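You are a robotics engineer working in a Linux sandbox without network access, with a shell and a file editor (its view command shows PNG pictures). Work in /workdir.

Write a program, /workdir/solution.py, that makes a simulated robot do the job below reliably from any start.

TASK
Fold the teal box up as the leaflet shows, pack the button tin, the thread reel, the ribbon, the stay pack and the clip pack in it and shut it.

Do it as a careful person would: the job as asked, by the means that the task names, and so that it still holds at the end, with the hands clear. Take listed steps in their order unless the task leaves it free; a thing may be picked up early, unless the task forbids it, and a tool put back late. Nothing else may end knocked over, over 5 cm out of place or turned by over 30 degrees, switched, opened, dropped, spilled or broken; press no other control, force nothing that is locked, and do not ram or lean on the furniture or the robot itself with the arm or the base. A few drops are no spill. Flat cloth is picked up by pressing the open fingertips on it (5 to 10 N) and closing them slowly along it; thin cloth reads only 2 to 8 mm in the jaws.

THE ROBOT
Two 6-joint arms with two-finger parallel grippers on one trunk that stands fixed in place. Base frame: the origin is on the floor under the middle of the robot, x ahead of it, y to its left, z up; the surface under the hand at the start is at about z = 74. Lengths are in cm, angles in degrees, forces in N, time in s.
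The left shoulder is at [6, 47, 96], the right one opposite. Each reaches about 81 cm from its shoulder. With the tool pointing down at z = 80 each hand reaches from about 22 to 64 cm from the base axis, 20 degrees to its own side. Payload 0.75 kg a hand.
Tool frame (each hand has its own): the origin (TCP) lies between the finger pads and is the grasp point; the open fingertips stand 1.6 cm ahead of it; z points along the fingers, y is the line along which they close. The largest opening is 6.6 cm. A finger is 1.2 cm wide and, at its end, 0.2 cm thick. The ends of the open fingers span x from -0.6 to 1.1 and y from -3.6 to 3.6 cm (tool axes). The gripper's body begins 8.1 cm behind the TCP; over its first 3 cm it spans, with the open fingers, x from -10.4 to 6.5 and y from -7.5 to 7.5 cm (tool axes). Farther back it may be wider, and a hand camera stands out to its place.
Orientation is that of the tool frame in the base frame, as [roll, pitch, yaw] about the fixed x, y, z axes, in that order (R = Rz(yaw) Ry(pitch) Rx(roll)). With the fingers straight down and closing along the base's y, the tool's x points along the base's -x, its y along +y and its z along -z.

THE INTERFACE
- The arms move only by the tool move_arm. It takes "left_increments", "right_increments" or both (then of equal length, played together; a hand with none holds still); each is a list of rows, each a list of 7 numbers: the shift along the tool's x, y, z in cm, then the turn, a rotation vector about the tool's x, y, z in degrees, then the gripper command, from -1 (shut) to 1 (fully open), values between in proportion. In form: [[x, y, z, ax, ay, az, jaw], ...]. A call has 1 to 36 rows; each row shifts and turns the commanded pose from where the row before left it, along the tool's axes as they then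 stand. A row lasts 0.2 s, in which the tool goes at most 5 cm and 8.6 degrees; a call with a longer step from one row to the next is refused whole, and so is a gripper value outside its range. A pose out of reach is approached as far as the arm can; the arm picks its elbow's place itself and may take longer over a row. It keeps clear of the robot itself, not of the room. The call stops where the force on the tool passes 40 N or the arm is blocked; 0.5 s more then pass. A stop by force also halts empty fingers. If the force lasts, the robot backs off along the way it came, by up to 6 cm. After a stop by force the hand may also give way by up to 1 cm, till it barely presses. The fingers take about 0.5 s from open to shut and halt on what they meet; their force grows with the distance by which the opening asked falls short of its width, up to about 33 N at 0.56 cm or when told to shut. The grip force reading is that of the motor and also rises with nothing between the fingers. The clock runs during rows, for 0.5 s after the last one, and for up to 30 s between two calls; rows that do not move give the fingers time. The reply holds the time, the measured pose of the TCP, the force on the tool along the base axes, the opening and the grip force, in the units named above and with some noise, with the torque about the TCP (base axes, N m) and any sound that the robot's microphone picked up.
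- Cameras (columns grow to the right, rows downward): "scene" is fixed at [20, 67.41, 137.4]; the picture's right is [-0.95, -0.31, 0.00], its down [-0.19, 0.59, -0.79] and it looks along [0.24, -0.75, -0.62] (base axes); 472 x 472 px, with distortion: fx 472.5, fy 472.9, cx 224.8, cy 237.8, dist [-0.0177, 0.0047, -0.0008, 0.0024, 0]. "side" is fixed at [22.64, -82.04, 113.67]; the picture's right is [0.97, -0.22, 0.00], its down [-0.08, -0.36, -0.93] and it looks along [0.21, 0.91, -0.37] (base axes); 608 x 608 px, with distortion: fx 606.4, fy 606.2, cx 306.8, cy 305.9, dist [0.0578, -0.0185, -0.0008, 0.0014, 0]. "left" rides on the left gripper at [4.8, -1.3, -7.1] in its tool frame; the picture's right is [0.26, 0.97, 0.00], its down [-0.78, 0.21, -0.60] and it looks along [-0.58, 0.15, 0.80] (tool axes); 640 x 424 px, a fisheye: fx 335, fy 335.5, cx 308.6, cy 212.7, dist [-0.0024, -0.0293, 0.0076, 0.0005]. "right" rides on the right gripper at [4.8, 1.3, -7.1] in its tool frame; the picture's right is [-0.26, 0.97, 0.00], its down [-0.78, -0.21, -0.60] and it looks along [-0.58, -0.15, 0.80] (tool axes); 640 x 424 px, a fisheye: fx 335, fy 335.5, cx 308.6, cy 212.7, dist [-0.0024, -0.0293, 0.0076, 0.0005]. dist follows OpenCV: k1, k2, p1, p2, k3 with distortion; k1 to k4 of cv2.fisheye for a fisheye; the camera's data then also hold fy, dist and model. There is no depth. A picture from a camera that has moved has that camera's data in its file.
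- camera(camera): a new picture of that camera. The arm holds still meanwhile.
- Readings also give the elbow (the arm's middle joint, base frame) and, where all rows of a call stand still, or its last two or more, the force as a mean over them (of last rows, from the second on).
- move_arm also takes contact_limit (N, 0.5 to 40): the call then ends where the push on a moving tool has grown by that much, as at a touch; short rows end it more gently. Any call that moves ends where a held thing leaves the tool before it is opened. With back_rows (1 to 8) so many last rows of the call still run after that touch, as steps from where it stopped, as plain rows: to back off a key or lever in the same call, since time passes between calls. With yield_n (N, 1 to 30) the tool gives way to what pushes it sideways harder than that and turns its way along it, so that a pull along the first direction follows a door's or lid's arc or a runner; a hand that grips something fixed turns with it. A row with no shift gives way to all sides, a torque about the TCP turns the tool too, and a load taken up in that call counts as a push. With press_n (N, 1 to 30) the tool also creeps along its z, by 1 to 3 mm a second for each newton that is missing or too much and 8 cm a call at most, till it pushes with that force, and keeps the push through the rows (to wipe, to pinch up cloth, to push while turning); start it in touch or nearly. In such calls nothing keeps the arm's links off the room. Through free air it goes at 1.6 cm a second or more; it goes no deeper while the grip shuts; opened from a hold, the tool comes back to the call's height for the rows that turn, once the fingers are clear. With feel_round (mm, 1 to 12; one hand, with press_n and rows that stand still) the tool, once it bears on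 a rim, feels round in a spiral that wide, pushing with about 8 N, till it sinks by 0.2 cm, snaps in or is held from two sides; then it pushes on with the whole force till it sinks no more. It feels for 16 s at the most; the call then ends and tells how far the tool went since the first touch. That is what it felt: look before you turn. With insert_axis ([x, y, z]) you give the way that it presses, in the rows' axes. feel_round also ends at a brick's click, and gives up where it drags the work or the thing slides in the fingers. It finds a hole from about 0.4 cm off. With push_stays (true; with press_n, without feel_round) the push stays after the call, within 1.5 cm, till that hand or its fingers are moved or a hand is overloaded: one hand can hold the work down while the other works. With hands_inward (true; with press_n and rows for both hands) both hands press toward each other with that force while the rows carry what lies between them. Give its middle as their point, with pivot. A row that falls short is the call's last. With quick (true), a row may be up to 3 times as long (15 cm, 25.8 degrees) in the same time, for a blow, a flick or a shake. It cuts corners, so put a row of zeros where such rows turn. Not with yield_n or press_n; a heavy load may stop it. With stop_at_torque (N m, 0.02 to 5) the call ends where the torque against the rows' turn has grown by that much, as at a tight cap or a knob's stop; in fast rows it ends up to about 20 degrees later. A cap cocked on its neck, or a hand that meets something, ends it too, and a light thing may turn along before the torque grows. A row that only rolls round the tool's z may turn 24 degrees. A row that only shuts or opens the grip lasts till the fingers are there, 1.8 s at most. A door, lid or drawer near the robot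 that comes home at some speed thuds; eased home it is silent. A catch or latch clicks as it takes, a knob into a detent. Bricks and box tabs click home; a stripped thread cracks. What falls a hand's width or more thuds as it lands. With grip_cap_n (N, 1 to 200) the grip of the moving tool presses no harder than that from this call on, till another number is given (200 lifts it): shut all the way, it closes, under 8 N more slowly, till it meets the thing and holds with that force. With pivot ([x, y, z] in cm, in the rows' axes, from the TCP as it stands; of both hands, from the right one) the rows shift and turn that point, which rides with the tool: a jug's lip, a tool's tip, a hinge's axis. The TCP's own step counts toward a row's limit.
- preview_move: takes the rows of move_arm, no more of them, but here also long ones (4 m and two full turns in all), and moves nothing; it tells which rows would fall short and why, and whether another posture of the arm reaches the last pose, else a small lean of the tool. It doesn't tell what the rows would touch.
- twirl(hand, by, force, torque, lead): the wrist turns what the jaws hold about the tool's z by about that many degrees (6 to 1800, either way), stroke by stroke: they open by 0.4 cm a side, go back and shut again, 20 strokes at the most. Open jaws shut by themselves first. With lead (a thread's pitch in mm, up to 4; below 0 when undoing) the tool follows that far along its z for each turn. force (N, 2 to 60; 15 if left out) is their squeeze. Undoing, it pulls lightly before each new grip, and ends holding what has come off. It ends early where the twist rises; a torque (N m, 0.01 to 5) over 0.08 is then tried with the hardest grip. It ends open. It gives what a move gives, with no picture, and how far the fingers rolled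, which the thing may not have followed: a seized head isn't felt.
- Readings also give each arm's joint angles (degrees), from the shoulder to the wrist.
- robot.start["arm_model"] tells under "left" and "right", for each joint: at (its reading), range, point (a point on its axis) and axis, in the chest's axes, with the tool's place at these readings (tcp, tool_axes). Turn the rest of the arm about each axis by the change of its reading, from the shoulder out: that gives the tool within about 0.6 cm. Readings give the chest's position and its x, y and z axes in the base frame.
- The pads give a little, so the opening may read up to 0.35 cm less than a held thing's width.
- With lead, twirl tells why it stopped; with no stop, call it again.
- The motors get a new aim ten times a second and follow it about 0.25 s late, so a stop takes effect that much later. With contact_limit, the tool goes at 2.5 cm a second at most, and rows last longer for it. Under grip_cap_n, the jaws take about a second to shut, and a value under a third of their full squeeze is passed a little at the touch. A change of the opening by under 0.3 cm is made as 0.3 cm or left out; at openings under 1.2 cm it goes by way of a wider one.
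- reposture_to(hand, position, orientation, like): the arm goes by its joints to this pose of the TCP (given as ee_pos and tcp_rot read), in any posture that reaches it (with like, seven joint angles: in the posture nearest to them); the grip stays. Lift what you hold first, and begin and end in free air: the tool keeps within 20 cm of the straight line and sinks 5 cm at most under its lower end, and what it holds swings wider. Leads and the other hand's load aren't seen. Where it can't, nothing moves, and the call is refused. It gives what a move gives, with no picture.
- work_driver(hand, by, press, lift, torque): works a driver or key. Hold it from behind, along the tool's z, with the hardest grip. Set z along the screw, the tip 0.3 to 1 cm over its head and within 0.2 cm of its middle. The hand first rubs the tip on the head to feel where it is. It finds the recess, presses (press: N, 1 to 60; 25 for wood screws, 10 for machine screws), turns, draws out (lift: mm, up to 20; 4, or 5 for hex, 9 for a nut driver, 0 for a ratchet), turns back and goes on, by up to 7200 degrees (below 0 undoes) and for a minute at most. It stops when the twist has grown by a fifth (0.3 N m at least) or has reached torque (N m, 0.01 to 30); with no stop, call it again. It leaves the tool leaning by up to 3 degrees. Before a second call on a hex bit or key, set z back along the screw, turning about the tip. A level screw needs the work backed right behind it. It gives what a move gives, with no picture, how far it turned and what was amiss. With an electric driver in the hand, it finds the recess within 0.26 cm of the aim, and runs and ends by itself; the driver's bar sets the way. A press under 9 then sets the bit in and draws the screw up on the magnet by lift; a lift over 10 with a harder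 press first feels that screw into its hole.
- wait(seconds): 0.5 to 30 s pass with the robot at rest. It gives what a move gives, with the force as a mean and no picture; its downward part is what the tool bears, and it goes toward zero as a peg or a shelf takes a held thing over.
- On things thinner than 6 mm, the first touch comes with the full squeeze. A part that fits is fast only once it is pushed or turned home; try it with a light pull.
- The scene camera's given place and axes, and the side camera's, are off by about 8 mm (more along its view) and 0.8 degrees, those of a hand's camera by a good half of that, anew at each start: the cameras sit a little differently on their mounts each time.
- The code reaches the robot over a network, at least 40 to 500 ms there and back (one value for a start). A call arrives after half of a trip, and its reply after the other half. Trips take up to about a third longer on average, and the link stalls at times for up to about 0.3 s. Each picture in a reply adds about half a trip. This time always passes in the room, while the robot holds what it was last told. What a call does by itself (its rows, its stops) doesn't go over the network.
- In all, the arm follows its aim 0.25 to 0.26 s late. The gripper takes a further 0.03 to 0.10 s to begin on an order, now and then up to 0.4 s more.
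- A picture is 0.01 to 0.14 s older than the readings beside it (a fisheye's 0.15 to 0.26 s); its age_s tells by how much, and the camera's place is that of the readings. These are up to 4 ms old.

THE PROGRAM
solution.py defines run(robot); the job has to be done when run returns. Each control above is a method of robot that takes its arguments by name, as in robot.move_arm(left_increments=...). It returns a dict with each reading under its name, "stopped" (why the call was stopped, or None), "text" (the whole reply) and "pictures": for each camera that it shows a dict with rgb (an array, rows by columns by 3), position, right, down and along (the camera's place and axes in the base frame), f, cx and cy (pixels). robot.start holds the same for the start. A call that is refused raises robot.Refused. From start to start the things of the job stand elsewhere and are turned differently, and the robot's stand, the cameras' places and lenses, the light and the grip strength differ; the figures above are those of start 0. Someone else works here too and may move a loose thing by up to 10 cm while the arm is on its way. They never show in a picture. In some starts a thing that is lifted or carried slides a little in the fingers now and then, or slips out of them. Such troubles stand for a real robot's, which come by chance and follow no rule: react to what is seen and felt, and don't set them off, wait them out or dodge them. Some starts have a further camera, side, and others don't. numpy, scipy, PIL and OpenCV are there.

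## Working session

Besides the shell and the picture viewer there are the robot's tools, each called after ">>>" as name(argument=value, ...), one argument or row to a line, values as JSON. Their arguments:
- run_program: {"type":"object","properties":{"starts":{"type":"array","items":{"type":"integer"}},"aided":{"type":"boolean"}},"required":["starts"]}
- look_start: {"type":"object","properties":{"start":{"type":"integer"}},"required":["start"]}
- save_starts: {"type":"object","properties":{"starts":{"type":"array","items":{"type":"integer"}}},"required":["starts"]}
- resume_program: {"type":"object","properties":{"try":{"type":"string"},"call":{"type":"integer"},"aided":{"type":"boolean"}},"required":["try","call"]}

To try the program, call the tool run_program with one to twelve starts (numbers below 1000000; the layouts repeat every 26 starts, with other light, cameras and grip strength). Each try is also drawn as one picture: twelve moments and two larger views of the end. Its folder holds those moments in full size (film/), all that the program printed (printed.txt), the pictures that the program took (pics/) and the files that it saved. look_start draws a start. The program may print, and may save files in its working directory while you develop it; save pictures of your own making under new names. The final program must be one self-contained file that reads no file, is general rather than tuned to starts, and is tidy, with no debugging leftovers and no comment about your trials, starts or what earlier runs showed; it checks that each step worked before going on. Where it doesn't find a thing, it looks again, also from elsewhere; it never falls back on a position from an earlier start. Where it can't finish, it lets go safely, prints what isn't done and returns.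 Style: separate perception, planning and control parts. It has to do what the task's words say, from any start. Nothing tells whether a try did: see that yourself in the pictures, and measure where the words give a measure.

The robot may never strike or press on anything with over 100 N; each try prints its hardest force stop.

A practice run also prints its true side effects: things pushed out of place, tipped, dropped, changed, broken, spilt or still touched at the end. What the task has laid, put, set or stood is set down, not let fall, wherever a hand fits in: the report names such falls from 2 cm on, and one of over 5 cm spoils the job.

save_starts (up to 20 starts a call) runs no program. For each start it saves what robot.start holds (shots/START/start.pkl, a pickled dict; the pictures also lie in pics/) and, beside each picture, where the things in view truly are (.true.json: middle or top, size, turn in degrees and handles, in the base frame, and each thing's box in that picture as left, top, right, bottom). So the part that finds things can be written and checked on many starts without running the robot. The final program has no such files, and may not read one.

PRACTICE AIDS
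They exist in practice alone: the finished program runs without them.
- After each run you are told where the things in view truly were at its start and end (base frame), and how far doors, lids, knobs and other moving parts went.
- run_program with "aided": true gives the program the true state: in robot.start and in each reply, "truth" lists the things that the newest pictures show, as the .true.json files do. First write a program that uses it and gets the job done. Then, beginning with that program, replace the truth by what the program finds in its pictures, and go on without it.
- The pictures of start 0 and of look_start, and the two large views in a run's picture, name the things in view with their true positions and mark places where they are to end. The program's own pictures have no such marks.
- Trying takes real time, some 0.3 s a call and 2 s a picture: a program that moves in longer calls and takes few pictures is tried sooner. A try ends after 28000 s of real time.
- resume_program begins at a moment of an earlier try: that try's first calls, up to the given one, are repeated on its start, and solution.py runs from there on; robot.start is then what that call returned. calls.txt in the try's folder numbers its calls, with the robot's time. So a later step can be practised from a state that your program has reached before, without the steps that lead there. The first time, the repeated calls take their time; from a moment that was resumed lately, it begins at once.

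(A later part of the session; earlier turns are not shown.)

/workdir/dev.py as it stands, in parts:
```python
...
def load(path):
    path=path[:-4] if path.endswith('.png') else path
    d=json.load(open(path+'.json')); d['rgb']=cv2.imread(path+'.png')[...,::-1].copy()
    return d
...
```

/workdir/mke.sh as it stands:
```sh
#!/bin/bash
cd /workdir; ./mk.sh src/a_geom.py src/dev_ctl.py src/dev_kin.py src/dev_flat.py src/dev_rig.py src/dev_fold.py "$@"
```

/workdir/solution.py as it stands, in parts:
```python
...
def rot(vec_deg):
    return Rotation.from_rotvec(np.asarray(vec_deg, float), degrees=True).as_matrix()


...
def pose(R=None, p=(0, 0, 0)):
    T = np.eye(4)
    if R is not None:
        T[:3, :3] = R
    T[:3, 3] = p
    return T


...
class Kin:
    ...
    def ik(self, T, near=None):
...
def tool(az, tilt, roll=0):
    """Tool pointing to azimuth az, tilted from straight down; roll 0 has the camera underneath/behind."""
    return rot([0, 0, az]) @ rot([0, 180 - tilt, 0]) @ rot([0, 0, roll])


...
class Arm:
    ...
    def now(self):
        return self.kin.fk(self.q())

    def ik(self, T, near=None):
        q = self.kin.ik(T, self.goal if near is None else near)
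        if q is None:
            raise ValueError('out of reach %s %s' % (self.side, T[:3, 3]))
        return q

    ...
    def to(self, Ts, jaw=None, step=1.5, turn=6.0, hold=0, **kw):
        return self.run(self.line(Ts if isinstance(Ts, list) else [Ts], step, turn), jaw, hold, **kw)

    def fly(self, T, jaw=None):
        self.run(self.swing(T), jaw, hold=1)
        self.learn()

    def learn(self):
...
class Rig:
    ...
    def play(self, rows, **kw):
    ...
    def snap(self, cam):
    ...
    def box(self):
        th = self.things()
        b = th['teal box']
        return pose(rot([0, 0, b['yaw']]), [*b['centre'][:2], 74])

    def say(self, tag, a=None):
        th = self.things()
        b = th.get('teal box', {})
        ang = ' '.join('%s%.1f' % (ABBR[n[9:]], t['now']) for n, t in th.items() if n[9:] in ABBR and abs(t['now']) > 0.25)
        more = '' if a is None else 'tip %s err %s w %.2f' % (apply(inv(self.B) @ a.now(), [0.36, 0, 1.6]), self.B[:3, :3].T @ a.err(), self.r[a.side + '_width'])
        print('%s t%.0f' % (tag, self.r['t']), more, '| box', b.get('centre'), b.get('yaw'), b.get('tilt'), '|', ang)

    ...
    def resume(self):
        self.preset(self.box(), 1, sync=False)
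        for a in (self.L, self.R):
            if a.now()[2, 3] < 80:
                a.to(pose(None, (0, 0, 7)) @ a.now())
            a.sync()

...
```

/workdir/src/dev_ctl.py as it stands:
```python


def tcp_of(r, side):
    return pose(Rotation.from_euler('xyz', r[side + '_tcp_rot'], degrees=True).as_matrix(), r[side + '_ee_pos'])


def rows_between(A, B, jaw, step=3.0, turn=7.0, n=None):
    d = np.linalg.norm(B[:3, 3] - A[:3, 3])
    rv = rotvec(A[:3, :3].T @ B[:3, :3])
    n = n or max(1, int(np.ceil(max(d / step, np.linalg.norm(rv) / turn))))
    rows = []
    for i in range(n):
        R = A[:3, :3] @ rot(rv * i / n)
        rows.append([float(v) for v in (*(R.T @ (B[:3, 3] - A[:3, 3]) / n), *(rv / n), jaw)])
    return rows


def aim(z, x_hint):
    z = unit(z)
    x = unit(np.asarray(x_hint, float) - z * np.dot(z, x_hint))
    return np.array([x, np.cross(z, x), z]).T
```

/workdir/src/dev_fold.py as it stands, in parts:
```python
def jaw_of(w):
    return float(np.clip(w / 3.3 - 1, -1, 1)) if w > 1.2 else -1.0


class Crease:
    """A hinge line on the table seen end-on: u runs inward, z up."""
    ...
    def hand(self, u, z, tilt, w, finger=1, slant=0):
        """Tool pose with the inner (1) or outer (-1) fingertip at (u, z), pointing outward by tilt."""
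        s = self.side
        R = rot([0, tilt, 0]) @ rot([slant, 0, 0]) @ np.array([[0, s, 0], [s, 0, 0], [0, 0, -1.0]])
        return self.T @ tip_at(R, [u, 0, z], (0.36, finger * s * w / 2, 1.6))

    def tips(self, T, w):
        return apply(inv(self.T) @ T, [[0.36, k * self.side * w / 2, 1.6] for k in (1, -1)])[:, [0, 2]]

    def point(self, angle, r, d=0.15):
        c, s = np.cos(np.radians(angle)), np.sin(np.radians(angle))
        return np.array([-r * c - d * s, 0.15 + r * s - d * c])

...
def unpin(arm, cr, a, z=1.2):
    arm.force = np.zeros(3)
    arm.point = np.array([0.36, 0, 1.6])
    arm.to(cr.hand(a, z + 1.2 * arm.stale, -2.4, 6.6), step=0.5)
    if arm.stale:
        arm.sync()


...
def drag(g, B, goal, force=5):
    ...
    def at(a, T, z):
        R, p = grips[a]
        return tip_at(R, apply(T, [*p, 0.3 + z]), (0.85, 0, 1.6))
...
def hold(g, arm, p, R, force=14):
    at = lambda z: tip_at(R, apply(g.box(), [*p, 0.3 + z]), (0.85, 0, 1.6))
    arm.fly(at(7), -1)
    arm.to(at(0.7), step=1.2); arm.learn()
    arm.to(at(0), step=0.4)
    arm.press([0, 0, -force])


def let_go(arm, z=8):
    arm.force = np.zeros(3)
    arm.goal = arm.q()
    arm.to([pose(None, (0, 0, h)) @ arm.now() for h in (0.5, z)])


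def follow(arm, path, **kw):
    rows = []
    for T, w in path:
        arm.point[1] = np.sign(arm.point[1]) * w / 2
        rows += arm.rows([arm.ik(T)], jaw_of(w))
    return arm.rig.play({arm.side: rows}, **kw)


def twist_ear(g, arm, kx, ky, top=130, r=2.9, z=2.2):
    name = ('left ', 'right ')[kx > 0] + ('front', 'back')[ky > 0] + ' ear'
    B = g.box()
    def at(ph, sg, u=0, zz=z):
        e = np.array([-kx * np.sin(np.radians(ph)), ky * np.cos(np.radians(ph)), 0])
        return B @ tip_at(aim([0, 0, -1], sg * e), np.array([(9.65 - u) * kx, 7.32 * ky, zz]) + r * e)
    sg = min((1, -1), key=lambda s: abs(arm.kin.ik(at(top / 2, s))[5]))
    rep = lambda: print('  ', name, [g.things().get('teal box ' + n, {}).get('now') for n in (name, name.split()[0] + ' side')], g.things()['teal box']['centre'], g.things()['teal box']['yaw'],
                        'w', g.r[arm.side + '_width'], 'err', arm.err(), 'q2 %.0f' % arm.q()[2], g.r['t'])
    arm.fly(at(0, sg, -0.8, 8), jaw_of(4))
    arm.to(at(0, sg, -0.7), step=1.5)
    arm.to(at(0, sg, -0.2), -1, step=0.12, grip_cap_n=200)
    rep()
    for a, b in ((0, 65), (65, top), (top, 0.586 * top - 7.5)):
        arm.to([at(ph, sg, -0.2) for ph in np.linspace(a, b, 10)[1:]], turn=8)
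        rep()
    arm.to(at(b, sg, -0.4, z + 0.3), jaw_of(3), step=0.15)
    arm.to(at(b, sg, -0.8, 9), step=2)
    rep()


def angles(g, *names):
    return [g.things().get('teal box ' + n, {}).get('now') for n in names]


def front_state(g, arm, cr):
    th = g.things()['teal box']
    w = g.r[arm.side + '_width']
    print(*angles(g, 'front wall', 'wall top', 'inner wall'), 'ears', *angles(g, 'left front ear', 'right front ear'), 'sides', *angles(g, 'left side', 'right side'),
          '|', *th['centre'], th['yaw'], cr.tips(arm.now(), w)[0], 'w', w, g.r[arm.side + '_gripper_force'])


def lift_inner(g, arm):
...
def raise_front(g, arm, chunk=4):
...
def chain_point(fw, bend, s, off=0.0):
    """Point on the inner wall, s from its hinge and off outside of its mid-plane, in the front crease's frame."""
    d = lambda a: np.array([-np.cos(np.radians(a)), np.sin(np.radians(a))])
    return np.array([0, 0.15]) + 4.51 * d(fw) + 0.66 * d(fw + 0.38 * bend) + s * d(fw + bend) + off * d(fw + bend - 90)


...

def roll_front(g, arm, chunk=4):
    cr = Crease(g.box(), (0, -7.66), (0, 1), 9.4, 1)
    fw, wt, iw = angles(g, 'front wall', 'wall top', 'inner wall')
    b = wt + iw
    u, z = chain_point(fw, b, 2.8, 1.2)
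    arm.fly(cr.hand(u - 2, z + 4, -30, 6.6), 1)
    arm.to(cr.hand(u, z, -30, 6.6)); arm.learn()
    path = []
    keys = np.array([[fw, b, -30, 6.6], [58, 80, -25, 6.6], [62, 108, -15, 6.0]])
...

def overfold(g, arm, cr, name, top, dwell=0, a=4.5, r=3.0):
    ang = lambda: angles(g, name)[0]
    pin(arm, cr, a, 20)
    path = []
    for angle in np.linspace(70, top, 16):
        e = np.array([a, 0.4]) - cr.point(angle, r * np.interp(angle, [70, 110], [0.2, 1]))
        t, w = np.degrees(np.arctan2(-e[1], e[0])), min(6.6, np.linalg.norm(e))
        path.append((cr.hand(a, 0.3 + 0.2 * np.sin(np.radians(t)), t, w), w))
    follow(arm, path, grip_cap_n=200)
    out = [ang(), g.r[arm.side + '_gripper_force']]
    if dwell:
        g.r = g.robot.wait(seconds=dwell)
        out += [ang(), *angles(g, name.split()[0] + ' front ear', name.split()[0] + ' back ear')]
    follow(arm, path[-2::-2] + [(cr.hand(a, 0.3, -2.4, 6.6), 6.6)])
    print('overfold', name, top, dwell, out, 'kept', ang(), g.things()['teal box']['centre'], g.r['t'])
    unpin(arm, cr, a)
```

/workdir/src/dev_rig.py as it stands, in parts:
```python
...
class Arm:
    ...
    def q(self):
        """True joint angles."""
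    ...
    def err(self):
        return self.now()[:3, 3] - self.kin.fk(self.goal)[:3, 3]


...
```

```bash
cd /workdir; sed -n '/^def work/,$p' runs/029_start1/solution.py; python3 - <<'EOF'
import re
s=open('src/dev_fold.py').read()
a=s.index('def roll_front'); b=s.index('def overfold')
s=s[:a]+'''def roll_front(g, arm, chunk=4, s=3.0, push=7):
    cr = Crease(g.box(), (0, -7.66), (0, 1), 9.4, 1)
    fw, wt, iw = angles(g, 'front wall', 'wall top', 'inner wall')
    b = wt + iw
    u, z = chain_point(fw, b, s, 1.5)
    arm.fly(cr.hand(u - 2, z + 4, -30, 6.6), 1)
    arm.to(cr.hand(u, z, -30, 6.6)); arm.learn()
    arm.point = np.array([0.36, 3.3, 1.6])
    keys = np.array([[fw, b, -30, 0], [88, 28, -20, 0.5], [92, 60, -10, 1], [92, 95, 0, 1], [90, 135, 0, 1], [90, 172, 0, 1]])
    ks = np.r_[np.linspace(0, 1, 9)[1:], np.linspace(1, 5, 17)[1:]]
    for i in range(0, len(ks), chunk):
        rows = []
        for k in ks[i:i + chunk]:
            f, bb, t, m = [np.interp(k, range(len(keys)), c) for c in keys.T]
            p = chain_point(f, bb, s, 0.2)
            w = min(6.6, p[0] + np.interp(bb, [95, 125], [2.5, 0.2]))
            w = 6.6 if bb < 95 else w
            d = np.radians(f + bb + 90)
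            arm.force = cr.T[:3, :3] @ [-np.cos(d) * (bb < 95), 0, np.sin(d)] * push * m
            arm.point[1] = w / 2
            rows += arm.rows([arm.ik(cr.hand(*p, t, w))], jaw_of(w))
        g.play({arm.side: rows}, grip_cap_n=200)
        print(p, end=' ')
        front_state(g, arm, cr)
    g.snap('scene')
    u, z = p
    arm.force = np.zeros(3)
    follow(arm, [(cr.hand(0.83, z, 0, 1), 0)] * 3)
    front_state(g, arm, cr)
    follow(arm, [(cr.hand(0.83 + 1.5, z, 0, 4), 4)] * 2 + [(cr.hand(0.83 + 1.5, z + h, 0, 4), 4) for h in (1.5, 3, 4.5, 6)])
    front_state(g, arm, cr)


'''+s[b:]
s=s.replace('''    arm.fly(at(0, sg, -0.8, 8), jaw_of(4))
    arm.to(at(0, sg, -0.7), step=1.5)
    arm.to(at(0, sg, -0.2), -1, step=0.12, grip_cap_n=200)
    rep()
    for a, b in ((0, 65), (65, top), (top, 0.586 * top - 7.5)):
        arm.to([at(ph, sg, -0.2) for ph in np.linspace(a, b, 10)[1:]], turn=8)
        rep()
    arm.to(at(b, sg, -0.4, z + 0.3), jaw_of(3), step=0.15)
    arm.to(at(b, sg, -0.8, 9), step=2)
''','''    arm.fly(at(-12, sg, -0.2, 8), jaw_of(4))
    arm.to(at(-12, sg, -0.2), step=1.5)
    arm.to(at(0, sg, -0.1), -1, step=0.25, grip_cap_n=200)
    b = 0.586 * top - 7.5
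    arm.to([at(ph, sg, -0.1) for ph in np.r_[np.linspace(0, top, 18)[1:], top, top, np.linspace(top, b, 9)[1:]]], turn=8)
    arm.to(at(b, sg, -0.1, z + 0.3), jaw_of(3), step=0.1)
    arm.to(at(b, sg, -0.2, 9), step=2)
''')
open('src/dev_fold.py','w').write(s)
EOF
cat > exp/e16.py <<'EOF'

def work(g):
    L, R = g.L, g.R
    g.resume()
    for k, y in ((1, 5), (-1, 4)):
        name = ('left side', 'right side')[k > 0]
        make = lambda: Crease(g.box(), (9.65 * k, y), (-k, 0), 4.51, -k)
        L.fly(make().hand(4.5, 7, -2, 6.6), 1)
        overfold(g, L, make(), name, 157, 3)
        unpin(L, make(), 4.5, 7)
    hold(g, R, (0, -15), tool(55, 40, 0))
    twist_ear(g, L, -1, 1)
    twist_ear(g, L, 1, 1)
    let_go(R)
    B = g.box()
    drag(g, B, pose(rot([0, 0, -20]), [39.5, 2.5, 74])); g.say('dragged')
    hold(g, L, (0, 17), tool(-70, 30, 0))
    twist_ear(g, R, -1, -1)
    twist_ear(g, R, 1, -1)
    let_go(L)
    g.snap('scene')
    print('calls', g.calls)
    lift_inner(g, R)
    R.fly(Crease(g.box(), (0, -7.66), (0, 1), 9.4, 1).hand(-11, 8, -40, 6.6, -1), 1)
    hold(g, L, (0, 0.5), g.box()[:3, :3] @ tool(-90, 42, 0), 22)
    raise_front(g, R, 8)
    let_go(L)
    g.snap('scene')
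    print('calls', g.calls)
    L.to(pose(None, (0, 8, 3)) @ L.now())
    hold(g, L, (0, 15), g.box()[:3, :3] @ tool(-70, 30, 0), 20)
    roll_front(g, R)
    g.snap('scene'); g.snap('right')
EOF
./mke.sh exp/e16.py
```

```text
def work(g):
    L, R = g.L, g.R
    g.preset(g.box(), 1)
    drag(g, g.box(), pose(rot([0, 0, -20]), [40, 2.5, 74])); g.say('dragged')
    hold(g, L, (0, 17), tool(-75, 25, 0))
    twist_ear(g, R, -1, -1)
    twist_ear(g, R, 1, -1)
    print('calls', g.calls)
    lift_inner(g, R)
    R.fly(Crease(g.box(), (0, -7.66), (0, 1), 9.4, 1).hand(-11, 8, -40, 6.6, -1), 1)
    let_go(L)
    g.snap('scene')
    print('calls', g.calls)
    hold(g, L, (0, 0.5), g.box()[:3, :3] @ tool(-90, 42, 0), 22)
    raise_front(g, R)
    g.snap('scene'); g.snap('right')
```

>>> resume_program(
  try="028_start1",
  call=51,
  aided=true,
)

```text
start 1: the program ran to its end; ended at 337 s after 105 calls; force stops 0; side effects: trim box inner is still touched; trim box lid is still touched; picture: runs/035_start1/film.png
truly, at the start (base frame, cm): teal box middle [39.9, 4.3, 74.1], turned -2.0 degrees; button tin middle [37.5, -25.6, 75.9], turned -111.0 degrees; teal box inside top [39.9, 4.5, 74.3], turned -2.0 degrees; thread reel middle [34.4, -33.7, 76.3], turned -111.0 degrees; ribbon middle [45.5, -28.7, 75.7], turned -111.0 degrees; stay pack middle [42.6, -36.6, 75.8], turned -21.0 degrees; clip pack middle [52.6, -33.8, 75.9], turned -111.0 degrees; teal box left front ear middle [27.6, -5.4, 74.1], turned to -0.0 degrees (shut 90.0, open 0.0); teal box left side middle [28.0, 4.7, 74.1], turned to 0.0 degrees (shut 90.0, open 0.0); teal box front wall middle [39.5, -5.6, 74.1], turned to -0.0 degrees (shut 90.0, open 0.0); teal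 box wall top middle [39.4, -8.2, 74.1], turned to -0.0 degrees (shut 90.0, open 0.0); teal box inner wall middle [39.3, -10.7, 74.1], turned to 0.0 degrees (shut 90.0, open 0.0); teal box left back ear middle [28.3, 14.6, 74.1], turned to 0.0 degrees (shut 90.0, open 0.0); trim board middle [44.0, -32.6, 74.4], turned -111.0 degrees; teal box back wall middle [40.2, 14.2, 74.1], turned to -0.0 degrees (shut 90.0, open 0.0); teal box right front ear middle [51.4, -6.3, 74.1], turned to -0.0 degrees (shut 90.0, open 0.0)
truly, at the end (base frame, cm): teal box middle [39.5, 3.9, 74.2], turned -15.0 degrees; button tin middle [37.5, -25.6, 75.9], turned -111.0 degrees; teal box inside top [39.5, 4.0, 74.3], turned -15.0 degrees; thread reel middle [34.4, -33.7, 76.3], turned -111.0 degrees; ribbon middle [45.5, -28.7, 75.7], turned -111.0 degrees; stay pack middle [42.6, -36.6, 75.8], turned -21.0 degrees; clip pack middle [52.6, -33.8, 75.9], turned -111.0 degrees; teal box inner wall middle [37.0, -5.7, 80.5], turned to 46.4 degrees (shut 90.0, open 0.0); teal box lid middle [44.4, 22.6, 74.1], turned to 0.0 degrees (shut 90.0, open 0.0); teal box back wall middle [42.0, 13.5, 74.1], turned to -0.0 degrees (shut 90.0, open 0.0); teal box wall top middle [36.8, -6.3, 78.1], turned to 10.5 degrees (shut 90.0, open 0.0); teal box front wall middle [37.2, -4.8, 76.0], turned to 53.5 degrees (shut 90.0, open 0.0); teal box right front ear middle [44.4, -5.4, 76.8], turned to 81.9 degrees (shut 90.0, open 0.0); teal box right back ear middle [49.0, 10.1, 76.7], turned to 64.2 degrees (shut 90.0, open 0.0); teal box left back ear middle [34.2, 14.0, 76.7], turned to 64.3 degrees (shut 90.0, open 0.0); teal box left front ear middle [30.6, -1.8, 76.8], turned to 81.7 degrees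 (shut 90.0, open 0.0)
truly, parts that move: teal box left front ear turns from 90 (shut) to 0 (open) degrees: -0 at the start, -31.2 to 111.6 on the way, 81.7 at the end; teal box left side turns from 90 (shut) to 0 (open) degrees: 0 at the start, 0 to 149.4 on the way, 73.2 at the end; teal box front wall turns from 90 (shut) to 0 (open) degrees: -0 at the start, -2 to 95.9 on the way, 53.5 at the end; teal box wall top turns from 90 (shut) to 0 (open) degrees: -0 at the start, -0 to 26.6 on the way, 10.5 at the end; teal box inner wall turns from 90 (shut) to 0 (open) degrees: 0 at the start, 0 to 84 on the way, 46.4 at the end; teal box left back ear turns from 90 (shut) to 0 (open) degrees: 0 at the start, -31.7 to 68.7 on the way, 64.3 at the end; teal box back wall turns from 90 (shut) to 0 (open) degrees: -0 at the start, -2.4 to 2 on the way, -0 at the end; teal box right front ear turns from 90 (shut) to 0 (open) degrees: -0 at the start, -24.1 to 111.6 on the way, 81.9 at the end
overfold right side 157 3 [142.7, 7.8, 147.0, -24.1, -24.5] kept 85.2 [40.5, 16.9, 74.1] 125.7
overfold left side 157 3 [146.1, 8.7, 149.4, -31.2, -31.7] kept 86.5 [40.6, 16.7, 74.1] 147.2
   left back ear [64.5, 86.7] [40.5, 16.8, 74.2] -2.0 w 3.0 err [-0.   -0.06  0.01] q2 118 178.4
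   right back ear [64.4, 85.4] [40.6, 16.8, 74.2] -2.0 w 3.0 err [ 0.21 -0.05  0.24] q2 84 195.9
drag err [array([-0.41, -0.38,  0.07]), array([0.13, 0.03, 0.08])]
dragged t212  | box [39.5, 3.9, 74.2] -15.0 0 | RS85.4 RBE64.3 RFE-6.5 WT0.3 LS86.7 LBE64.5 LFE-12.4 IW0.3
   left front ear [63.6, 87.0] [39.5, 3.8, 74.2] -15.0 w 3.0 err [ 0.15 -0.17 -0.22] q2 74 234.6
   right front ear [63.9, 85.6] [39.5, 3.8, 74.2] -15.0 w 3.0 err [ 0.03 -0.03  0.09] q2 51 249.5
calls 54
  inner wall a 1.5 w0 6.06/6.07 f16 0.3 -> tilt 30 w 5.66/5.18 f11 ang 43/24.0 [0.88 0.48] kept 5.7 [39.5, 3.9] -14.0 269.1
0.0 2.0 5.7 ears 63.5 63.8 sides 87.0 85.6 | 39.5 4.0 74.2 -14.0 [1.55 1.28] w 6.6 0.0
  inner wall a 1.5 w0 5.96/6.01 f8 5.8 -> tilt 30 w 5.47/5.51 f8 ang 50/33.4 [1.5  0.46] kept 11.7 [39.5, 3.9] -14.0 279.5
0.0 3.3 11.7 ears 63.5 63.8 sides 87.0 85.6 | 39.5 3.8 74.2 -15.0 [1.59 1.22] w 6.6 0.0
9.4 9.1 18.2 ears 63.5 63.8 sides 87.0 85.6 | 39.4 3.8 74.1 -15.0 [-3.02  6.55] w 6.11 1.1
41.4 14.5 25.4 ears 69.9 69.8 sides 74.5 74.4 | 39.4 3.9 74.1 -14.0 [-1.41  8.6 ] w 3.6 1.4
87.0 11.3 20.9 ears 88.6 88.6 sides 73.2 72.8 | 39.4 3.9 74.1 -14.0 [3.35 9.39] w 3.04 0.3
41.4 5.5 13.6 ears 88.6 68.4 sides 73.2 72.8 | 39.4 3.9 74.1 -14.0 [-7.49 11.07] w 3.53 0.1
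calls 83
[-2.42  7.85] 65.7 6.8 14.9 ears 80.7 80.5 sides 73.2 72.8 | 39.5 3.9 74.3 -15.0 [-2.33  8.29] w 6.57 0.1
[1.08 8.09] 88.0 8.9 17.9 ears 89.0 89.2 sides 73.2 72.8 | 39.5 3.9 74.4 -15.0 [1.19 8.62] w 6.57 0.0
[2.99 6.84] 95.4 18.4 30.3 ears 108.5 108.2 sides 73.2 72.8 | 39.5 3.9 74.1 -15.0 [2.94 7.16] w 6.57 0.0
[3.57 5.01] 95.9 26.6 42.1 ears 111.6 111.6 sides 73.2 72.8 | 39.5 3.9 74.1 -15.0 [3.6  6.21] w 6.01 0.1
[2.78 3.09] 92.3 25.1 70.9 ears 103.0 104.2 sides 73.2 72.8 | 39.5 3.9 74.1 -15.0 [3.43 5.03] w 3.14 2.1
[1.22 1.99] 92.1 18.3 81.3 ears 101.3 102.5 sides 73.2 72.8 | 39.5 3.9 74.1 -15.0 [2.67 5.06] w 2.41 25.9
91.9 18.2 84.0 ears 100.7 101.9 sides 73.2 72.8 | 39.5 3.9 74.1 -15.0 [2.32 5.03] w 2.05 26.4
53.5 10.5 46.4 ears 81.7 81.9 sides 73.2 72.8 | 39.5 3.9 74.2 -15.0 [2.4  8.33] w 4.03 0.3
```

```bash
cd /workdir; awk '$2>144 && $2<158' runs/035_start1/calls.txt; python3 - <<'EOF'
s=open('src/dev_fold.py').read()
s=s.replace("top=130, r=2.9, z=2.2):","top=157, r=4.2, z=2.5):")
s=s.replace('''    b = 0.586 * top - 7.5
    arm.to([at(ph, sg, -0.1) for ph in np.r_[np.linspace(0, top, 18)[1:], top, top, np.linspace(top, b, 9)[1:]]], turn=8)
''','''    b = 0.586 * top - 7.5
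    arm.to([at(ph, sg, -0.1) for ph in np.linspace(0, top, 21)[1:]], turn=8, hold=6)
    rep()
    arm.to([at(ph, sg, -0.1) for ph in np.linspace(top, b, 10)[1:]], turn=8)
''')
s=s.replace("'w', g.r[arm.side + '_width'], 'err', arm.err(), 'q2 %.0f' % arm.q()[2], g.r['t'])","'q2 %.0f' % arm.q()[2], g.r['t'])")
a=s.index('def roll_front'); b=s.index('def overfold')
s=s[:a]+'''def roll_front(g, arm, s=3.0, push=7):
    cr = Crease(g.box(), (0, -7.66), (0, 1), 9.4, 1)
    fw, wt, iw = angles(g, 'front wall', 'wall top', 'inner wall')
    b = wt + iw
    u, z = chain_point(fw, b, s, 1.5)
    arm.fly(cr.hand(u - 2, z + 4, -30, 6.6), 1)
    arm.to(cr.hand(u, z, -30, 6.6)); arm.learn()
    arm.point = np.array([0.36, 3.3, 1.6])
    keys = np.array([[fw, b, -30, 0], [86, 28, -20, 0.5], [90, 60, -10, 1], [90, 95, 0, 1], [88, 135, 0, 1], [90, 172, 0, 1]])
    def go(ks, close):
        rows = []
        for k in ks:
            f, bb, t, m = [np.interp(k, range(len(keys)), c) for c in keys.T]
            p = chain_point(f, bb, s, 0.2)
            w = max(p[0] + 0.2, min(6.6, arm.jaw * 3.3 + 3.3 - 1.0)) if close else 6.6
            d = np.radians(f + bb + 90)
            arm.force = cr.T[:3, :3] @ [-np.cos(d) * (bb < 95), 0, np.sin(d)] * push * m
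            arm.point[1] = w / 2
            rows += arm.rows([arm.ik(cr.hand(*p, t, w))], jaw_of(w))
        g.play({arm.side: rows}, grip_cap_n=200)
        print(p, end=' ')
        front_state(g, arm, cr)
        return p
    for ks in (np.linspace(0, 1, 9), np.linspace(1, 2, 5), np.linspace(2, 3, 5), np.linspace(3, 3.7, 5)):
        go(ks[1:], False)
    if cr.tips(arm.now(), 6.6)[0, 1] > 4.7:
        return
    for ks in (np.linspace(3.7, 4, 5), np.linspace(4, 4.5, 4), np.linspace(4.5, 5, 4)):
        u, z = go(ks[1:], True)
    g.snap('scene')
    arm.force = np.zeros(3)
    follow(arm, [(cr.hand(0.83, z, 0, 1), 0)] * 3)
    front_state(g, arm, cr)
    follow(arm, [(cr.hand(0.83 + 1.5, z, 0, 4), 4)] * 2 + [(cr.hand(0.83 + 1.5, z + h, 0, 4), 4) for h in (1.5, 3, 4.5, 6)])
    front_state(g, arm, cr)


'''+s[b:]
open('src/dev_fold.py','w').write(s)
s=open('exp/e16.py').read()
a=s.index("    for k, y in"); b=s.index("    hold(g, R, (0, -15)")
open('exp/e16.py','w').write(s[:a]+s[b:])
EOF
./mke.sh exp/e16.py
```

```text
66 144.5 s wait
67 147.2 s move_arm
68 148.4 s move_arm
69 151.6 s move_arm
70 153.9 s move_arm
71 156.0 s move_arm
72 157.1 s move_arm
```

>>> resume_program(
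  try="035_start1",
  call=68,
  aided=true,
)

```text
start 1: the program ran to its end; ended at 234 s after 32 calls; force stops 0; side effects: trim box lid is still touched; picture: runs/036_start1/film.png
truly, at the start (base frame, cm): teal box middle [39.9, 4.3, 74.1], turned -2.0 degrees; button tin middle [37.5, -25.6, 75.9], turned -111.0 degrees; teal box inside top [39.9, 4.5, 74.3], turned -2.0 degrees; thread reel middle [34.4, -33.7, 76.3], turned -111.0 degrees; ribbon middle [45.5, -28.7, 75.7], turned -111.0 degrees; stay pack middle [42.6, -36.6, 75.8], turned -21.0 degrees; clip pack middle [52.6, -33.8, 75.9], turned -111.0 degrees; teal box left front ear middle [27.6, -5.4, 74.1], turned to -0.0 degrees (shut 90.0, open 0.0); teal box left side middle [28.0, 4.7, 74.1], turned to 0.0 degrees (shut 90.0, open 0.0); teal box front wall middle [39.5, -5.6, 74.1], turned to -0.0 degrees (shut 90.0, open 0.0); teal box wall top middle [39.4, -8.2, 74.1], turned to -0.0 degrees (shut 90.0, open 0.0); teal box inner wall middle [39.3, -10.7, 74.1], turned to 0.0 degrees (shut 90.0, open 0.0); teal box left back ear middle [28.3, 14.6, 74.1], turned to 0.0 degrees (shut 90.0, open 0.0); trim board middle [44.0, -32.6, 74.4], turned -111.0 degrees; teal box back wall middle [40.2, 14.2, 74.1], turned to -0.0 degrees (shut 90.0, open 0.0); teal box right front ear middle [51.4, -6.3, 74.1], turned to -0.0 degrees (shut 90.0, open 0.0)
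truly, at the end (base frame, cm): teal box middle [40.1, 3.8, 74.2], turned -17.0 degrees; button tin middle [37.5, -25.6, 75.9], turned -111.0 degrees; teal box inside top [40.1, 3.9, 74.3], turned -17.0 degrees; thread reel middle [34.4, -33.7, 76.3], turned -111.0 degrees; ribbon middle [45.5, -28.7, 75.7], turned -111.0 degrees; stay pack middle [42.6, -36.6, 75.8], turned -21.0 degrees; clip pack middle [52.6, -33.8, 75.9], turned -111.0 degrees; teal box lid middle [45.6, 22.3, 74.1], turned to 0.0 degrees (shut 90.0, open 0.0); teal box left front ear middle [27.2, -2.9, 76.4], turned to -12.4 degrees (shut 90.0, open 0.0); teal box back wall middle [42.9, 13.3, 74.1], turned to -0.0 degrees (shut 90.0, open 0.0); teal box left lid wing middle [35.2, 25.7, 74.2], turned to 0.0 degrees (shut 90.0, open 0.0); teal box lid flap middle [48.2, 30.9, 74.2], turned to 0.0 degrees (shut 90.0, open 0.0); teal box right lid wing middle [56.1, 19.4, 74.1], turned to 0.0 degrees (shut 90.0, open 0.0); teal box left back ear middle [35.3, 13.1, 76.5], turned to 84.2 degrees (shut 90.0, open 0.0); teal box right back ear middle [49.2, 8.9, 76.6], turned to 85.1 degrees (shut 90.0, open 0.0); teal box left side middle [30.7, 6.6, 76.4], turned to 86.6 degrees (shut 90.0, open 0.0)
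truly, parts that move: teal box left front ear turns from 90 (shut) to 0 (open) degrees: -0 at the start, -31.2 to -0 on the way, -12.4 at the end; teal box left side turns from 90 (shut) to 0 (open) degrees: 0 at the start, 0 to 149.4 on the way, 86.6 at the end; teal box front wall turns from 90 (shut) to 0 (open) degrees: -0 at the start, -2.5 to 0.2 on the way, -0 at the end; teal box wall top turns from 90 (shut) to 0 (open) degrees: -0 at the start, -0 to 0.5 on the way, 0 at the end; teal box inner wall turns from 90 (shut) to 0 (open) degrees: 0 at the start, 0 to 1.4 on the way, 0.1 at the end; teal box left back ear turns from 90 (shut) to 0 (open) degrees: 0 at the start, -31.7 to 157.3 on the way, 84.2 at the end; teal box back wall turns from 90 (shut) to 0 (open) degrees: -0 at the start, -0.3 to 0.6 on the way, -0 at the end; teal box right front ear turns from 90 (shut) to 0 (open) degrees: -0 at the start, -24.1 to -0 on the way, -6.5 at the end
   left back ear [157.3, 89.7] [40.5, 16.9, 74.2] -2.0 q2 114 175.5
   left back ear [84.2, 86.8] [40.3, 16.9, 74.2] -1.0 q2 114 182.9
   right back ear [156.7, 91.2] [40.4, 16.9, 74.2] -1.0 q2 80 196.7
   right back ear [85.3, 85.4] [40.4, 16.9, 74.2] -1.0 q2 89 204.1
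drag err [array([-0.15, -0.13,  0.04]), array([ 0.07, -0.04,  0.08])]
dragged t221  | box [39.9, 3.9, 74.2] -16.0 0 | LS86.8 LBE84.2 LFE-12.4 RS85.4 RFE-6.5 RBE85.1
   !! 234.2 ['right hand out of reach, approached as far as the arm can: row 33 (row 33: joint 6 at its end (1 is at the shoulder); short by 0.7 cm and 5.0 degrees)']
, R, -1, -1)
    ~~~~~~~~~^^^^^^^^^^^^^^
  File "solution.py", line 701, in twist_ear
    arm.fly(at(-12, sg, -0.2, 8), jaw_of(4))
    ~~~~~~~^^^^^^^^^^^^^^^^^^^^^^^^^^^^^^^^^
  File "solution.py", line 354, in fly
    self.run(self.swing(T), jaw, hold=1)
    ~~~~~~~~^^^^^^^^^^^^^^^^^^^^^^^^^^^^
  File "solution.py", line 348, in run
    return self.rig.play({self.side: self.rows(list(qs) + [qs[-1]] * hold, jaw)}, **kw)
           ~~~~~~~~~~~~~^^^^^^^^^^^^^^^^^^^^^^^^^^^^^^^^^^^^^^^^^^^^^^^^^^^^^^^^^^^^^^^
  File "solution.py", line 430, in play
    raise ValueError('short')
ValueError: short
```

```bash
cd /workdir; python3 -c "
import pickle
s=pickle.load(open('shots/1/start.pkl','rb'))
m=s['arm_model']['right']
print([j['range'] for j in m['joints']] if 'joints' in m else m)
"; awk '$2>219 && $2<236' runs/036_start1/calls.txt; python3 - <<'EOF'
s=open('src/dev_fold.py').read()
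s=s.replace("abs(arm.kin.ik(at(top / 2, s))[5]))","max(abs(arm.kin.ik(at(ph, s))[5] - arm.dq[5]) for ph in np.linspace(0, top, 17)))")
s=s.replace('''    arm.fly(at(-12, sg, -0.2, 8), jaw_of(4))
    arm.to(at(-12, sg, -0.2), step=1.5)
''','''    arm.fly(at(0, sg, -0.9, 8), jaw_of(4.5))
    arm.to(at(0, sg, -0.9), step=1.5)
''')
open('src/dev_fold.py','w').write(s)
s=open('exp/e16.py').read()
a=s.index("    hold(g, R, (0, -15)"); b=s.index("    hold(g, L, (0, 17)")
open('exp/e16.py','w').write(s[:a]+s[b:])
EOF
./mke.sh exp/e16.py
```

```text
{'at': [17.7, -13.54, 0.0, 121.75, -0.08, 72.49, 17.6], 'range': [[-175.0, 175.0], [-104.0, 70.0], [0.0, 0.0], [2.0, 178.0], [-175.0, 175.0], [-105.0, 126.0], [-175.0, 175.0]], 'point': [[6.0, -47.0, -4.8], [6.0, -47.0, 0.0], [6.0, -47.0, 0.0], [4.82, -47.37, 30.56], [22.92, -41.6, 24.31], [31.97, -38.71, 21.18], [31.86, -38.77, 10.71]], 'axis': [[0.0, 0.0, 1.0], [-0.304, 0.9527, 0.0], [0.0, 0.0, 0.0], [-0.304, 0.9527, 0.0], [0.9049, 0.2887, -0.3126], [-0.3044, 0.9525, -0.0014], [-0.0112, -0.005, -0.9999]], 'slides': [False, False, False, False, False, False, False], 'tcp': [31.76, -38.81, 1.21], 'tool_axes': [[-0.9999, -0.0012, 0.0105], [-0.0013, 1.0, -0.005], [-0.0104, -0.005, -0.9999]]}
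95 221.2 s move_arm
96 222.5 s move_arm
97 224.5 s move_arm
98 225.6 s move_arm
99 226.8 s move_arm
100 234.2 s move_arm
```

>>> resume_program(
  try="036_start1",
  call=95,
  aided=true,
)

```text
start 1: the program ran to its end; ended at 255 s after 14 calls; force stops 0; side effects: trim box lid is still touched; picture: runs/037_start1/film.png
truly, at the start (base frame, cm): teal box middle [39.9, 4.3, 74.1], turned -2.0 degrees; button tin middle [37.5, -25.6, 75.9], turned -111.0 degrees; teal box inside top [39.9, 4.5, 74.3], turned -2.0 degrees; thread reel middle [34.4, -33.7, 76.3], turned -111.0 degrees; ribbon middle [45.5, -28.7, 75.7], turned -111.0 degrees; stay pack middle [42.6, -36.6, 75.8], turned -21.0 degrees; clip pack middle [52.6, -33.8, 75.9], turned -111.0 degrees; teal box left front ear middle [27.6, -5.4, 74.1], turned to -0.0 degrees (shut 90.0, open 0.0); teal box left side middle [28.0, 4.7, 74.1], turned to 0.0 degrees (shut 90.0, open 0.0); teal box front wall middle [39.5, -5.6, 74.1], turned to -0.0 degrees (shut 90.0, open 0.0); teal box wall top middle [39.4, -8.2, 74.1], turned to -0.0 degrees (shut 90.0, open 0.0); teal box inner wall middle [39.3, -10.7, 74.1], turned to 0.0 degrees (shut 90.0, open 0.0); teal box left back ear middle [28.3, 14.6, 74.1], turned to 0.0 degrees (shut 90.0, open 0.0); trim board middle [44.0, -32.6, 74.4], turned -111.0 degrees; teal box back wall middle [40.2, 14.2, 74.1], turned to -0.0 degrees (shut 90.0, open 0.0); teal box right front ear middle [51.4, -6.3, 74.1], turned to -0.0 degrees (shut 90.0, open 0.0)
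truly, at the end (base frame, cm): teal box middle [39.8, 3.6, 74.2], turned -16.0 degrees; button tin middle [37.5, -25.6, 75.9], turned -111.0 degrees; teal box inside top [39.9, 3.8, 74.3], turned -16.0 degrees; thread reel middle [34.4, -33.7, 76.3], turned -111.0 degrees; ribbon middle [45.5, -28.7, 75.7], turned -111.0 degrees; stay pack middle [42.6, -36.6, 75.8], turned -21.0 degrees; clip pack middle [52.6, -33.8, 75.9], turned -111.0 degrees; teal box lid middle [45.2, 22.2, 74.1], turned to 0.3 degrees (shut 90.0, open 0.0); teal box back wall middle [42.6, 13.2, 74.2], turned to -0.3 degrees (shut 90.0, open 0.0); teal box left front ear middle [31.0, -1.7, 76.5], turned to 84.5 degrees (shut 90.0, open 0.0); teal box left lid wing middle [34.9, 25.5, 74.2], turned to 0.1 degrees (shut 90.0, open 0.0); teal box lid flap middle [47.8, 30.8, 74.2], turned to 0.0 degrees (shut 90.0, open 0.0); teal box right lid wing middle [55.8, 19.4, 74.2], turned to 0.0 degrees (shut 90.0, open 0.0); teal box front wall middle [37.0, -5.9, 74.2], turned to 0.2 degrees (shut 90.0, open 0.0); teal box left back ear middle [35.0, 12.9, 76.5], turned to 84.2 degrees (shut 90.0, open 0.0); teal box left side middle [30.4, 6.4, 76.4], turned to 87.0 degrees (shut 90.0, open 0.0)
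truly, parts that move: teal box left front ear turns from 90 (shut) to 0 (open) degrees: -0 at the start, -12.4 to 155.8 on the way, 84.5 at the end; teal box left side turns from 90 (shut) to 0 (open) degrees: 0 at the start, 0 to 90 on the way, 87 at the end; teal box front wall turns from 90 (shut) to 0 (open) degrees: -0 at the start, -2.5 to 0.2 on the way, 0.2 at the end; teal box wall top turns from 90 (shut) to 0 (open) degrees: -0 at the start, -0 to 0.5 on the way, 0 at the end; teal box inner wall turns from 90 (shut) to 0 (open) degrees: 0 at the start, 0 to 1.4 on the way, 0.1 at the end; teal box left back ear turns from 90 (shut) to 0 (open) degrees: 0 at the start, -12.7 to 157.3 on the way, 84.2 at the end; teal box back wall turns from 90 (shut) to 0 (open) degrees: -0 at the start, -2.2 to 0.6 on the way, -0.3 at the end; teal box right front ear turns from 90 (shut) to 0 (open) degrees: -0 at the start, -6.5 to -0 on the way, -6.5 at the end
   left front ear [155.8, 88.2] [39.8, 3.6, 74.4] -16.0 q2 55 247.7
   left front ear [84.5, 87.0] [39.8, 3.6, 74.2] -16.0 q2 69 254.9
]) for ph in np.linspace(0, top, 17)))
  File "solution.py", line 698, in <lambda>
    sg = min((1, -1), key=lambda s: max(abs(arm.kin.ik(at(ph, s))[5] - arm.dq[5]) for ph in np.linspace(0, top, 17)))
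                                    ~~~^^^^^^^^^^^^^^^^^^^^^^^^^^^^^^^^^^^^^^^^^^^^^^^^^^^^^^^^^^^^^^^^^^^^^^^^^^^^^
  File "solution.py", line 698, in <genexpr>
    sg = min((1, -1), key=lambda s: max(abs(arm.kin.ik(at(ph, s))[5] - arm.dq[5]) for ph in np.linspace(0, top, 17)))
                                            ~~~~~~~~~~~~~~~~~~~~~^^^
TypeError: 'NoneType' object is not subscriptable
```

```bash
cd /workdir; tail -2 runs/037_start1/calls.txt; python3 - <<'EOF'
s=open('exp/e16.py').read()
s=s.replace("    hold(g, L, (0, 17)","    drag(g, g.box(), pose(rot([0, 0, -20]), [36.5, 2.3, 74])); g.say('dragged')\n    hold(g, L, (0, 17)")
s=s.replace("    twist_ear(g, R, -1, -1)\n","")
open('exp/e16.py','w').write(s)
EOF
./mke.sh exp/e16.py
```

```text
108 253.4 s move_arm
109 254.9 s move_arm
```

>>> resume_program(
  try="037_start1",
  call=109,
  aided=true,
)

```text
start 1: the program ran to its end; ended at 391 s after 70 calls; force stops 1, the hardest at 46 N; side effects: trim box lid is still touched; picture: runs/038_start1/film.png
truly, at the start (base frame, cm): teal box middle [39.9, 4.3, 74.1], turned -2.0 degrees; button tin middle [37.5, -25.6, 75.9], turned -111.0 degrees; teal box inside top [39.9, 4.5, 74.3], turned -2.0 degrees; thread reel middle [34.4, -33.7, 76.3], turned -111.0 degrees; ribbon middle [45.5, -28.7, 75.7], turned -111.0 degrees; stay pack middle [42.6, -36.6, 75.8], turned -21.0 degrees; clip pack middle [52.6, -33.8, 75.9], turned -111.0 degrees; teal box left front ear middle [27.6, -5.4, 74.1], turned to -0.0 degrees (shut 90.0, open 0.0); teal box left side middle [28.0, 4.7, 74.1], turned to 0.0 degrees (shut 90.0, open 0.0); teal box front wall middle [39.5, -5.6, 74.1], turned to -0.0 degrees (shut 90.0,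 open 0.0); teal box wall top middle [39.4, -8.2, 74.1], turned to -0.0 degrees (shut 90.0, open 0.0); teal box inner wall middle [39.3, -10.7, 74.1], turned to 0.0 degrees (shut 90.0, open 0.0); teal box left back ear middle [28.3, 14.6, 74.1], turned to 0.0 degrees (shut 90.0, open 0.0); trim board middle [44.0, -32.6, 74.4], turned -111.0 degrees; teal box back wall middle [40.2, 14.2, 74.1], turned to -0.0 degrees (shut 90.0, open 0.0); teal box right front ear middle [51.4, -6.3, 74.1], turned to -0.0 degrees (shut 90.0, open 0.0)
truly, at the end (base frame, cm): teal box middle [38.5, 7.0, 74.2], turned -21.0 degrees; button tin middle [37.5, -25.6, 75.9], turned -111.0 degrees; teal box inside top [38.6, 7.1, 74.3], turned -21.0 degrees; thread reel middle [34.4, -33.7, 76.3], turned -111.0 degrees; ribbon middle [45.5, -28.7, 75.7], turned -111.0 degrees; stay pack middle [42.6, -36.6, 75.8], turned -21.0 degrees; clip pack middle [52.6, -33.8, 75.9], turned -111.0 degrees; teal box inner wall middle [35.5, -1.1, 79.8], turned to 30.3 degrees (shut 90.0, open 0.0); teal box lid middle [45.4, 25.0, 74.1], turned to 0.0 degrees (shut 90.0, open 0.0); teal box back wall middle [42.0, 16.2, 74.2], turned to -0.0 degrees (shut 90.0, open 0.0); teal box wall top middle [34.9, -2.7, 78.0], turned to 55.3 degrees (shut 90.0, open 0.0); teal box front wall middle [35.3, -1.5, 75.9], turned to 51.3 degrees (shut 90.0, open 0.0); teal box right front ear middle [42.4, -2.6, 76.6], turned to 84.4 degrees (shut 90.0, open 0.0); teal box left back ear middle [34.4, 16.6, 76.5], turned to 84.0 degrees (shut 90.0, open 0.0); teal box left front ear middle [29.4, 2.3, 76.5], turned to 84.9 degrees (shut 90.0, open 0.0); teal box right back ear middle [48.0, 11.4, 76.6], turned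 to 84.6 degrees (shut 90.0, open 0.0)
truly, parts that move: teal box left front ear turns from 90 (shut) to 0 (open) degrees: -0 at the start, -12.4 to 155.8 on the way, 84.9 at the end; teal box left side turns from 90 (shut) to 0 (open) degrees: 0 at the start, 0 to 89.5 on the way, 85.4 at the end; teal box front wall turns from 90 (shut) to 0 (open) degrees: -0 at the start, -0.1 to 91.5 on the way, 51.3 at the end; teal box wall top turns from 90 (shut) to 0 (open) degrees: -0 at the start, -0.1 to 98 on the way, 55.3 at the end; teal box inner wall turns from 90 (shut) to 0 (open) degrees: 0 at the start, 0 to 59 on the way, 30.3 at the end; teal box left back ear turns from 90 (shut) to 0 (open) degrees: 0 at the start, 0 to 84.2 on the way, 84 at the end; teal box back wall turns from 90 (shut) to 0 (open) degrees: -0 at the start, -2.2 to 2.8 on the way, -0 at the end; teal box right front ear turns from 90 (shut) to 0 (open) degrees: -0 at the start, -6.5 to 155.4 on the way, 84.4 at the end
drag err [array([0.1 , 0.16, 0.05]), array([ 0.32, -0.06,  0.09])]
dragged t273  | box [36.8, 2.4, 74.2] -20.0 0 | LFE84.4 LBE84.2 LS87.0 RBE85.1 RFE-6.5
   right front ear [155.4, 90.0] [36.8, 2.2, 74.3] -20.0 q2 50 293.1
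   right front ear [84.4, 85.6] [36.8, 2.2, 74.2] -20.0 q2 69 300.4
calls 19
  inner wall a 1.5 w0 6.06/5.97 f16 -0.0 -> tilt 30 w 5.67/4.09 f0 ang 42/7.3 [0.39 0.5 ] kept 7.2 [37.1, 3.1] -20.0 319.8
-0.1 0.1 7.2 ears 84.1 84.0 sides 87.0 85.6 | 37.1 3.2 74.2 -20.0 [1.33 1.17] w 6.57 0.1
  inner wall a 1.5 w0 5.97/6.01 f8 7.4 -> tilt 30 w 5.48/5.48 f8 ang 49/37.0 [1.56 0.48] kept 13.6 [37.1, 3.2] -20.0 330.1
-0.0 0.3 13.6 ears 84.1 84.0 sides 87.0 85.6 | 37.1 3.2 74.2 -20.0 [1.67 1.11] w 6.6 0.0
   !! 349.3 ['stopped in row 5 (right hand): the force on the tool passed its limit at 46 N (the readings are from after the stop); the commanded pose is now the measured one']
0.0 0.3 13.6 ears 84.1 84.0 sides 86.9 85.6 | 37.1 3.2 74.1 -20.0 [-4.71  4.41] w 6.6 0.0
37.1 9.6 28.1 ears 84.1 83.9 sides 86.9 85.5 | 37.6 4.0 74.2 -20.0 [-1.38  8.93] w 3.53 1.2
62.5 6.6 23.1 ears 85.6 85.1 sides 85.4 84.5 | 38.5 6.3 74.1 -20.0 [3.39 9.7 ] w 3.0 0.5
28.1 0.9 14.9 ears 84.5 84.4 sides 85.4 84.5 | 38.7 7.0 74.2 -20.0 [-7.4  11.43] w 3.46 0.0
calls 48
[0.8  8.13] 85.1 5.4 21.3 ears 88.9 88.8 sides 85.4 84.5 | 38.7 7.3 74.5 -21.0 [0.91 8.32] w 6.53 0.1
[2.75 6.94] 91.5 18.4 34.7 ears 104.0 101.8 sides 85.4 84.5 | 38.7 7.4 74.1 -21.0 [2.58 6.84] w 6.5 0.1
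[3.39 5.13] 90.5 55.1 35.6 ears 95.1 96.0 sides 85.4 84.5 | 38.7 7.5 74.1 -21.0 [3.4  5.23] w 6.6 0.3
[3.02 3.72] 87.4 78.7 36.0 ears 91.0 91.0 sides 85.4 84.5 | 38.7 7.5 74.1 -21.0 [3.15 4.19] w 6.6 0.0
[2.67 3.19] 89.8 94.7 32.9 ears 91.9 91.9 sides 85.4 84.5 | 38.4 6.8 74.1 -21.0 [2.62 3.3 ] w 2.9 0.5
[2.04 2.45] 90.6 98.0 38.1 ears 91.7 91.7 sides 85.4 84.5 | 38.5 6.9 74.1 -21.0 [2.3  3.14] w 2.38 7.6
[1.22 1.99] 90.5 97.4 57.9 ears 90.8 90.8 sides 85.4 84.5 | 38.6 7.0 74.1 -21.0 [1.69 2.97] w 1.65 10.7
90.0 97.2 59.0 ears 89.6 89.6 sides 85.4 84.5 | 38.6 7.0 74.1 -21.0 [1.6  2.98] w 1.58 26.9
51.3 55.3 30.3 ears 84.9 84.5 sides 85.4 84.5 | 38.5 7.0 74.2 -21.0 [2.5  7.99] w 3.99 0.1
```

```bash
cd /workdir; grep -n camera runs/038_start1/calls.txt | tail -4; python3 - <<'EOF'
s=open('src/dev_fold.py').read()
a=s.index("    for ks in (np.linspace(3.7, 4, 5)"); b=s.index('def overfold')
s=s[:a]+'''    def at(path):
        follow(arm, [(cr.hand(u, z, 0, w), j) for u, z, w, j in path])
        front_state(g, arm, cr)
    at([(3.0, z, w, w) for z, w in zip(np.linspace(3.3, 0.7, 7), (5.6, 4.6, 3.6, 3.3, 3.3, 3.3, 3.3))])
    arm.force = np.zeros(3)
    at([(w - 0.15, 0.7, w, w) for w in (3.0, 2.7, 2.4)])
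    at([(w - 0.15, 0.7, w, w) for w in (2.0, 1.6)])
    at([(w - 0.15, 0.7, w, 0) for w in (1.3, 1.0, 1.0, 1.0)])
    g.snap('scene')
    follow(arm, [(cr.hand(0.83 + 1.5, 0.9, 0, 4), 4)] * 2 + [(cr.hand(0.83 + 1.5, h, 0, 4), 4) for h in (2, 3.5, 5, 6.5, 8)])
    front_state(g, arm, cr)


'''+s[b:]
open('src/dev_fold.py','w').write(s)
EOF
cat > exp/e17.py <<'EOF'

def work(g):
    L, R = g.L, g.R
    g.resume()
    L.to(pose(None, (0, 8, 3)) @ L.now())
    hold(g, L, (0, 15), g.box()[:3, :3] @ tool(-70, 30, 0), 20)
    roll_front(g, R)
    g.snap('scene'); g.snap('right')
EOF
./mke.sh exp/e17.py
```

```text
159:159 361.6 s camera
175:175 386.4 s camera
178:178 390.3 s camera
179:179 390.6 s camera
```

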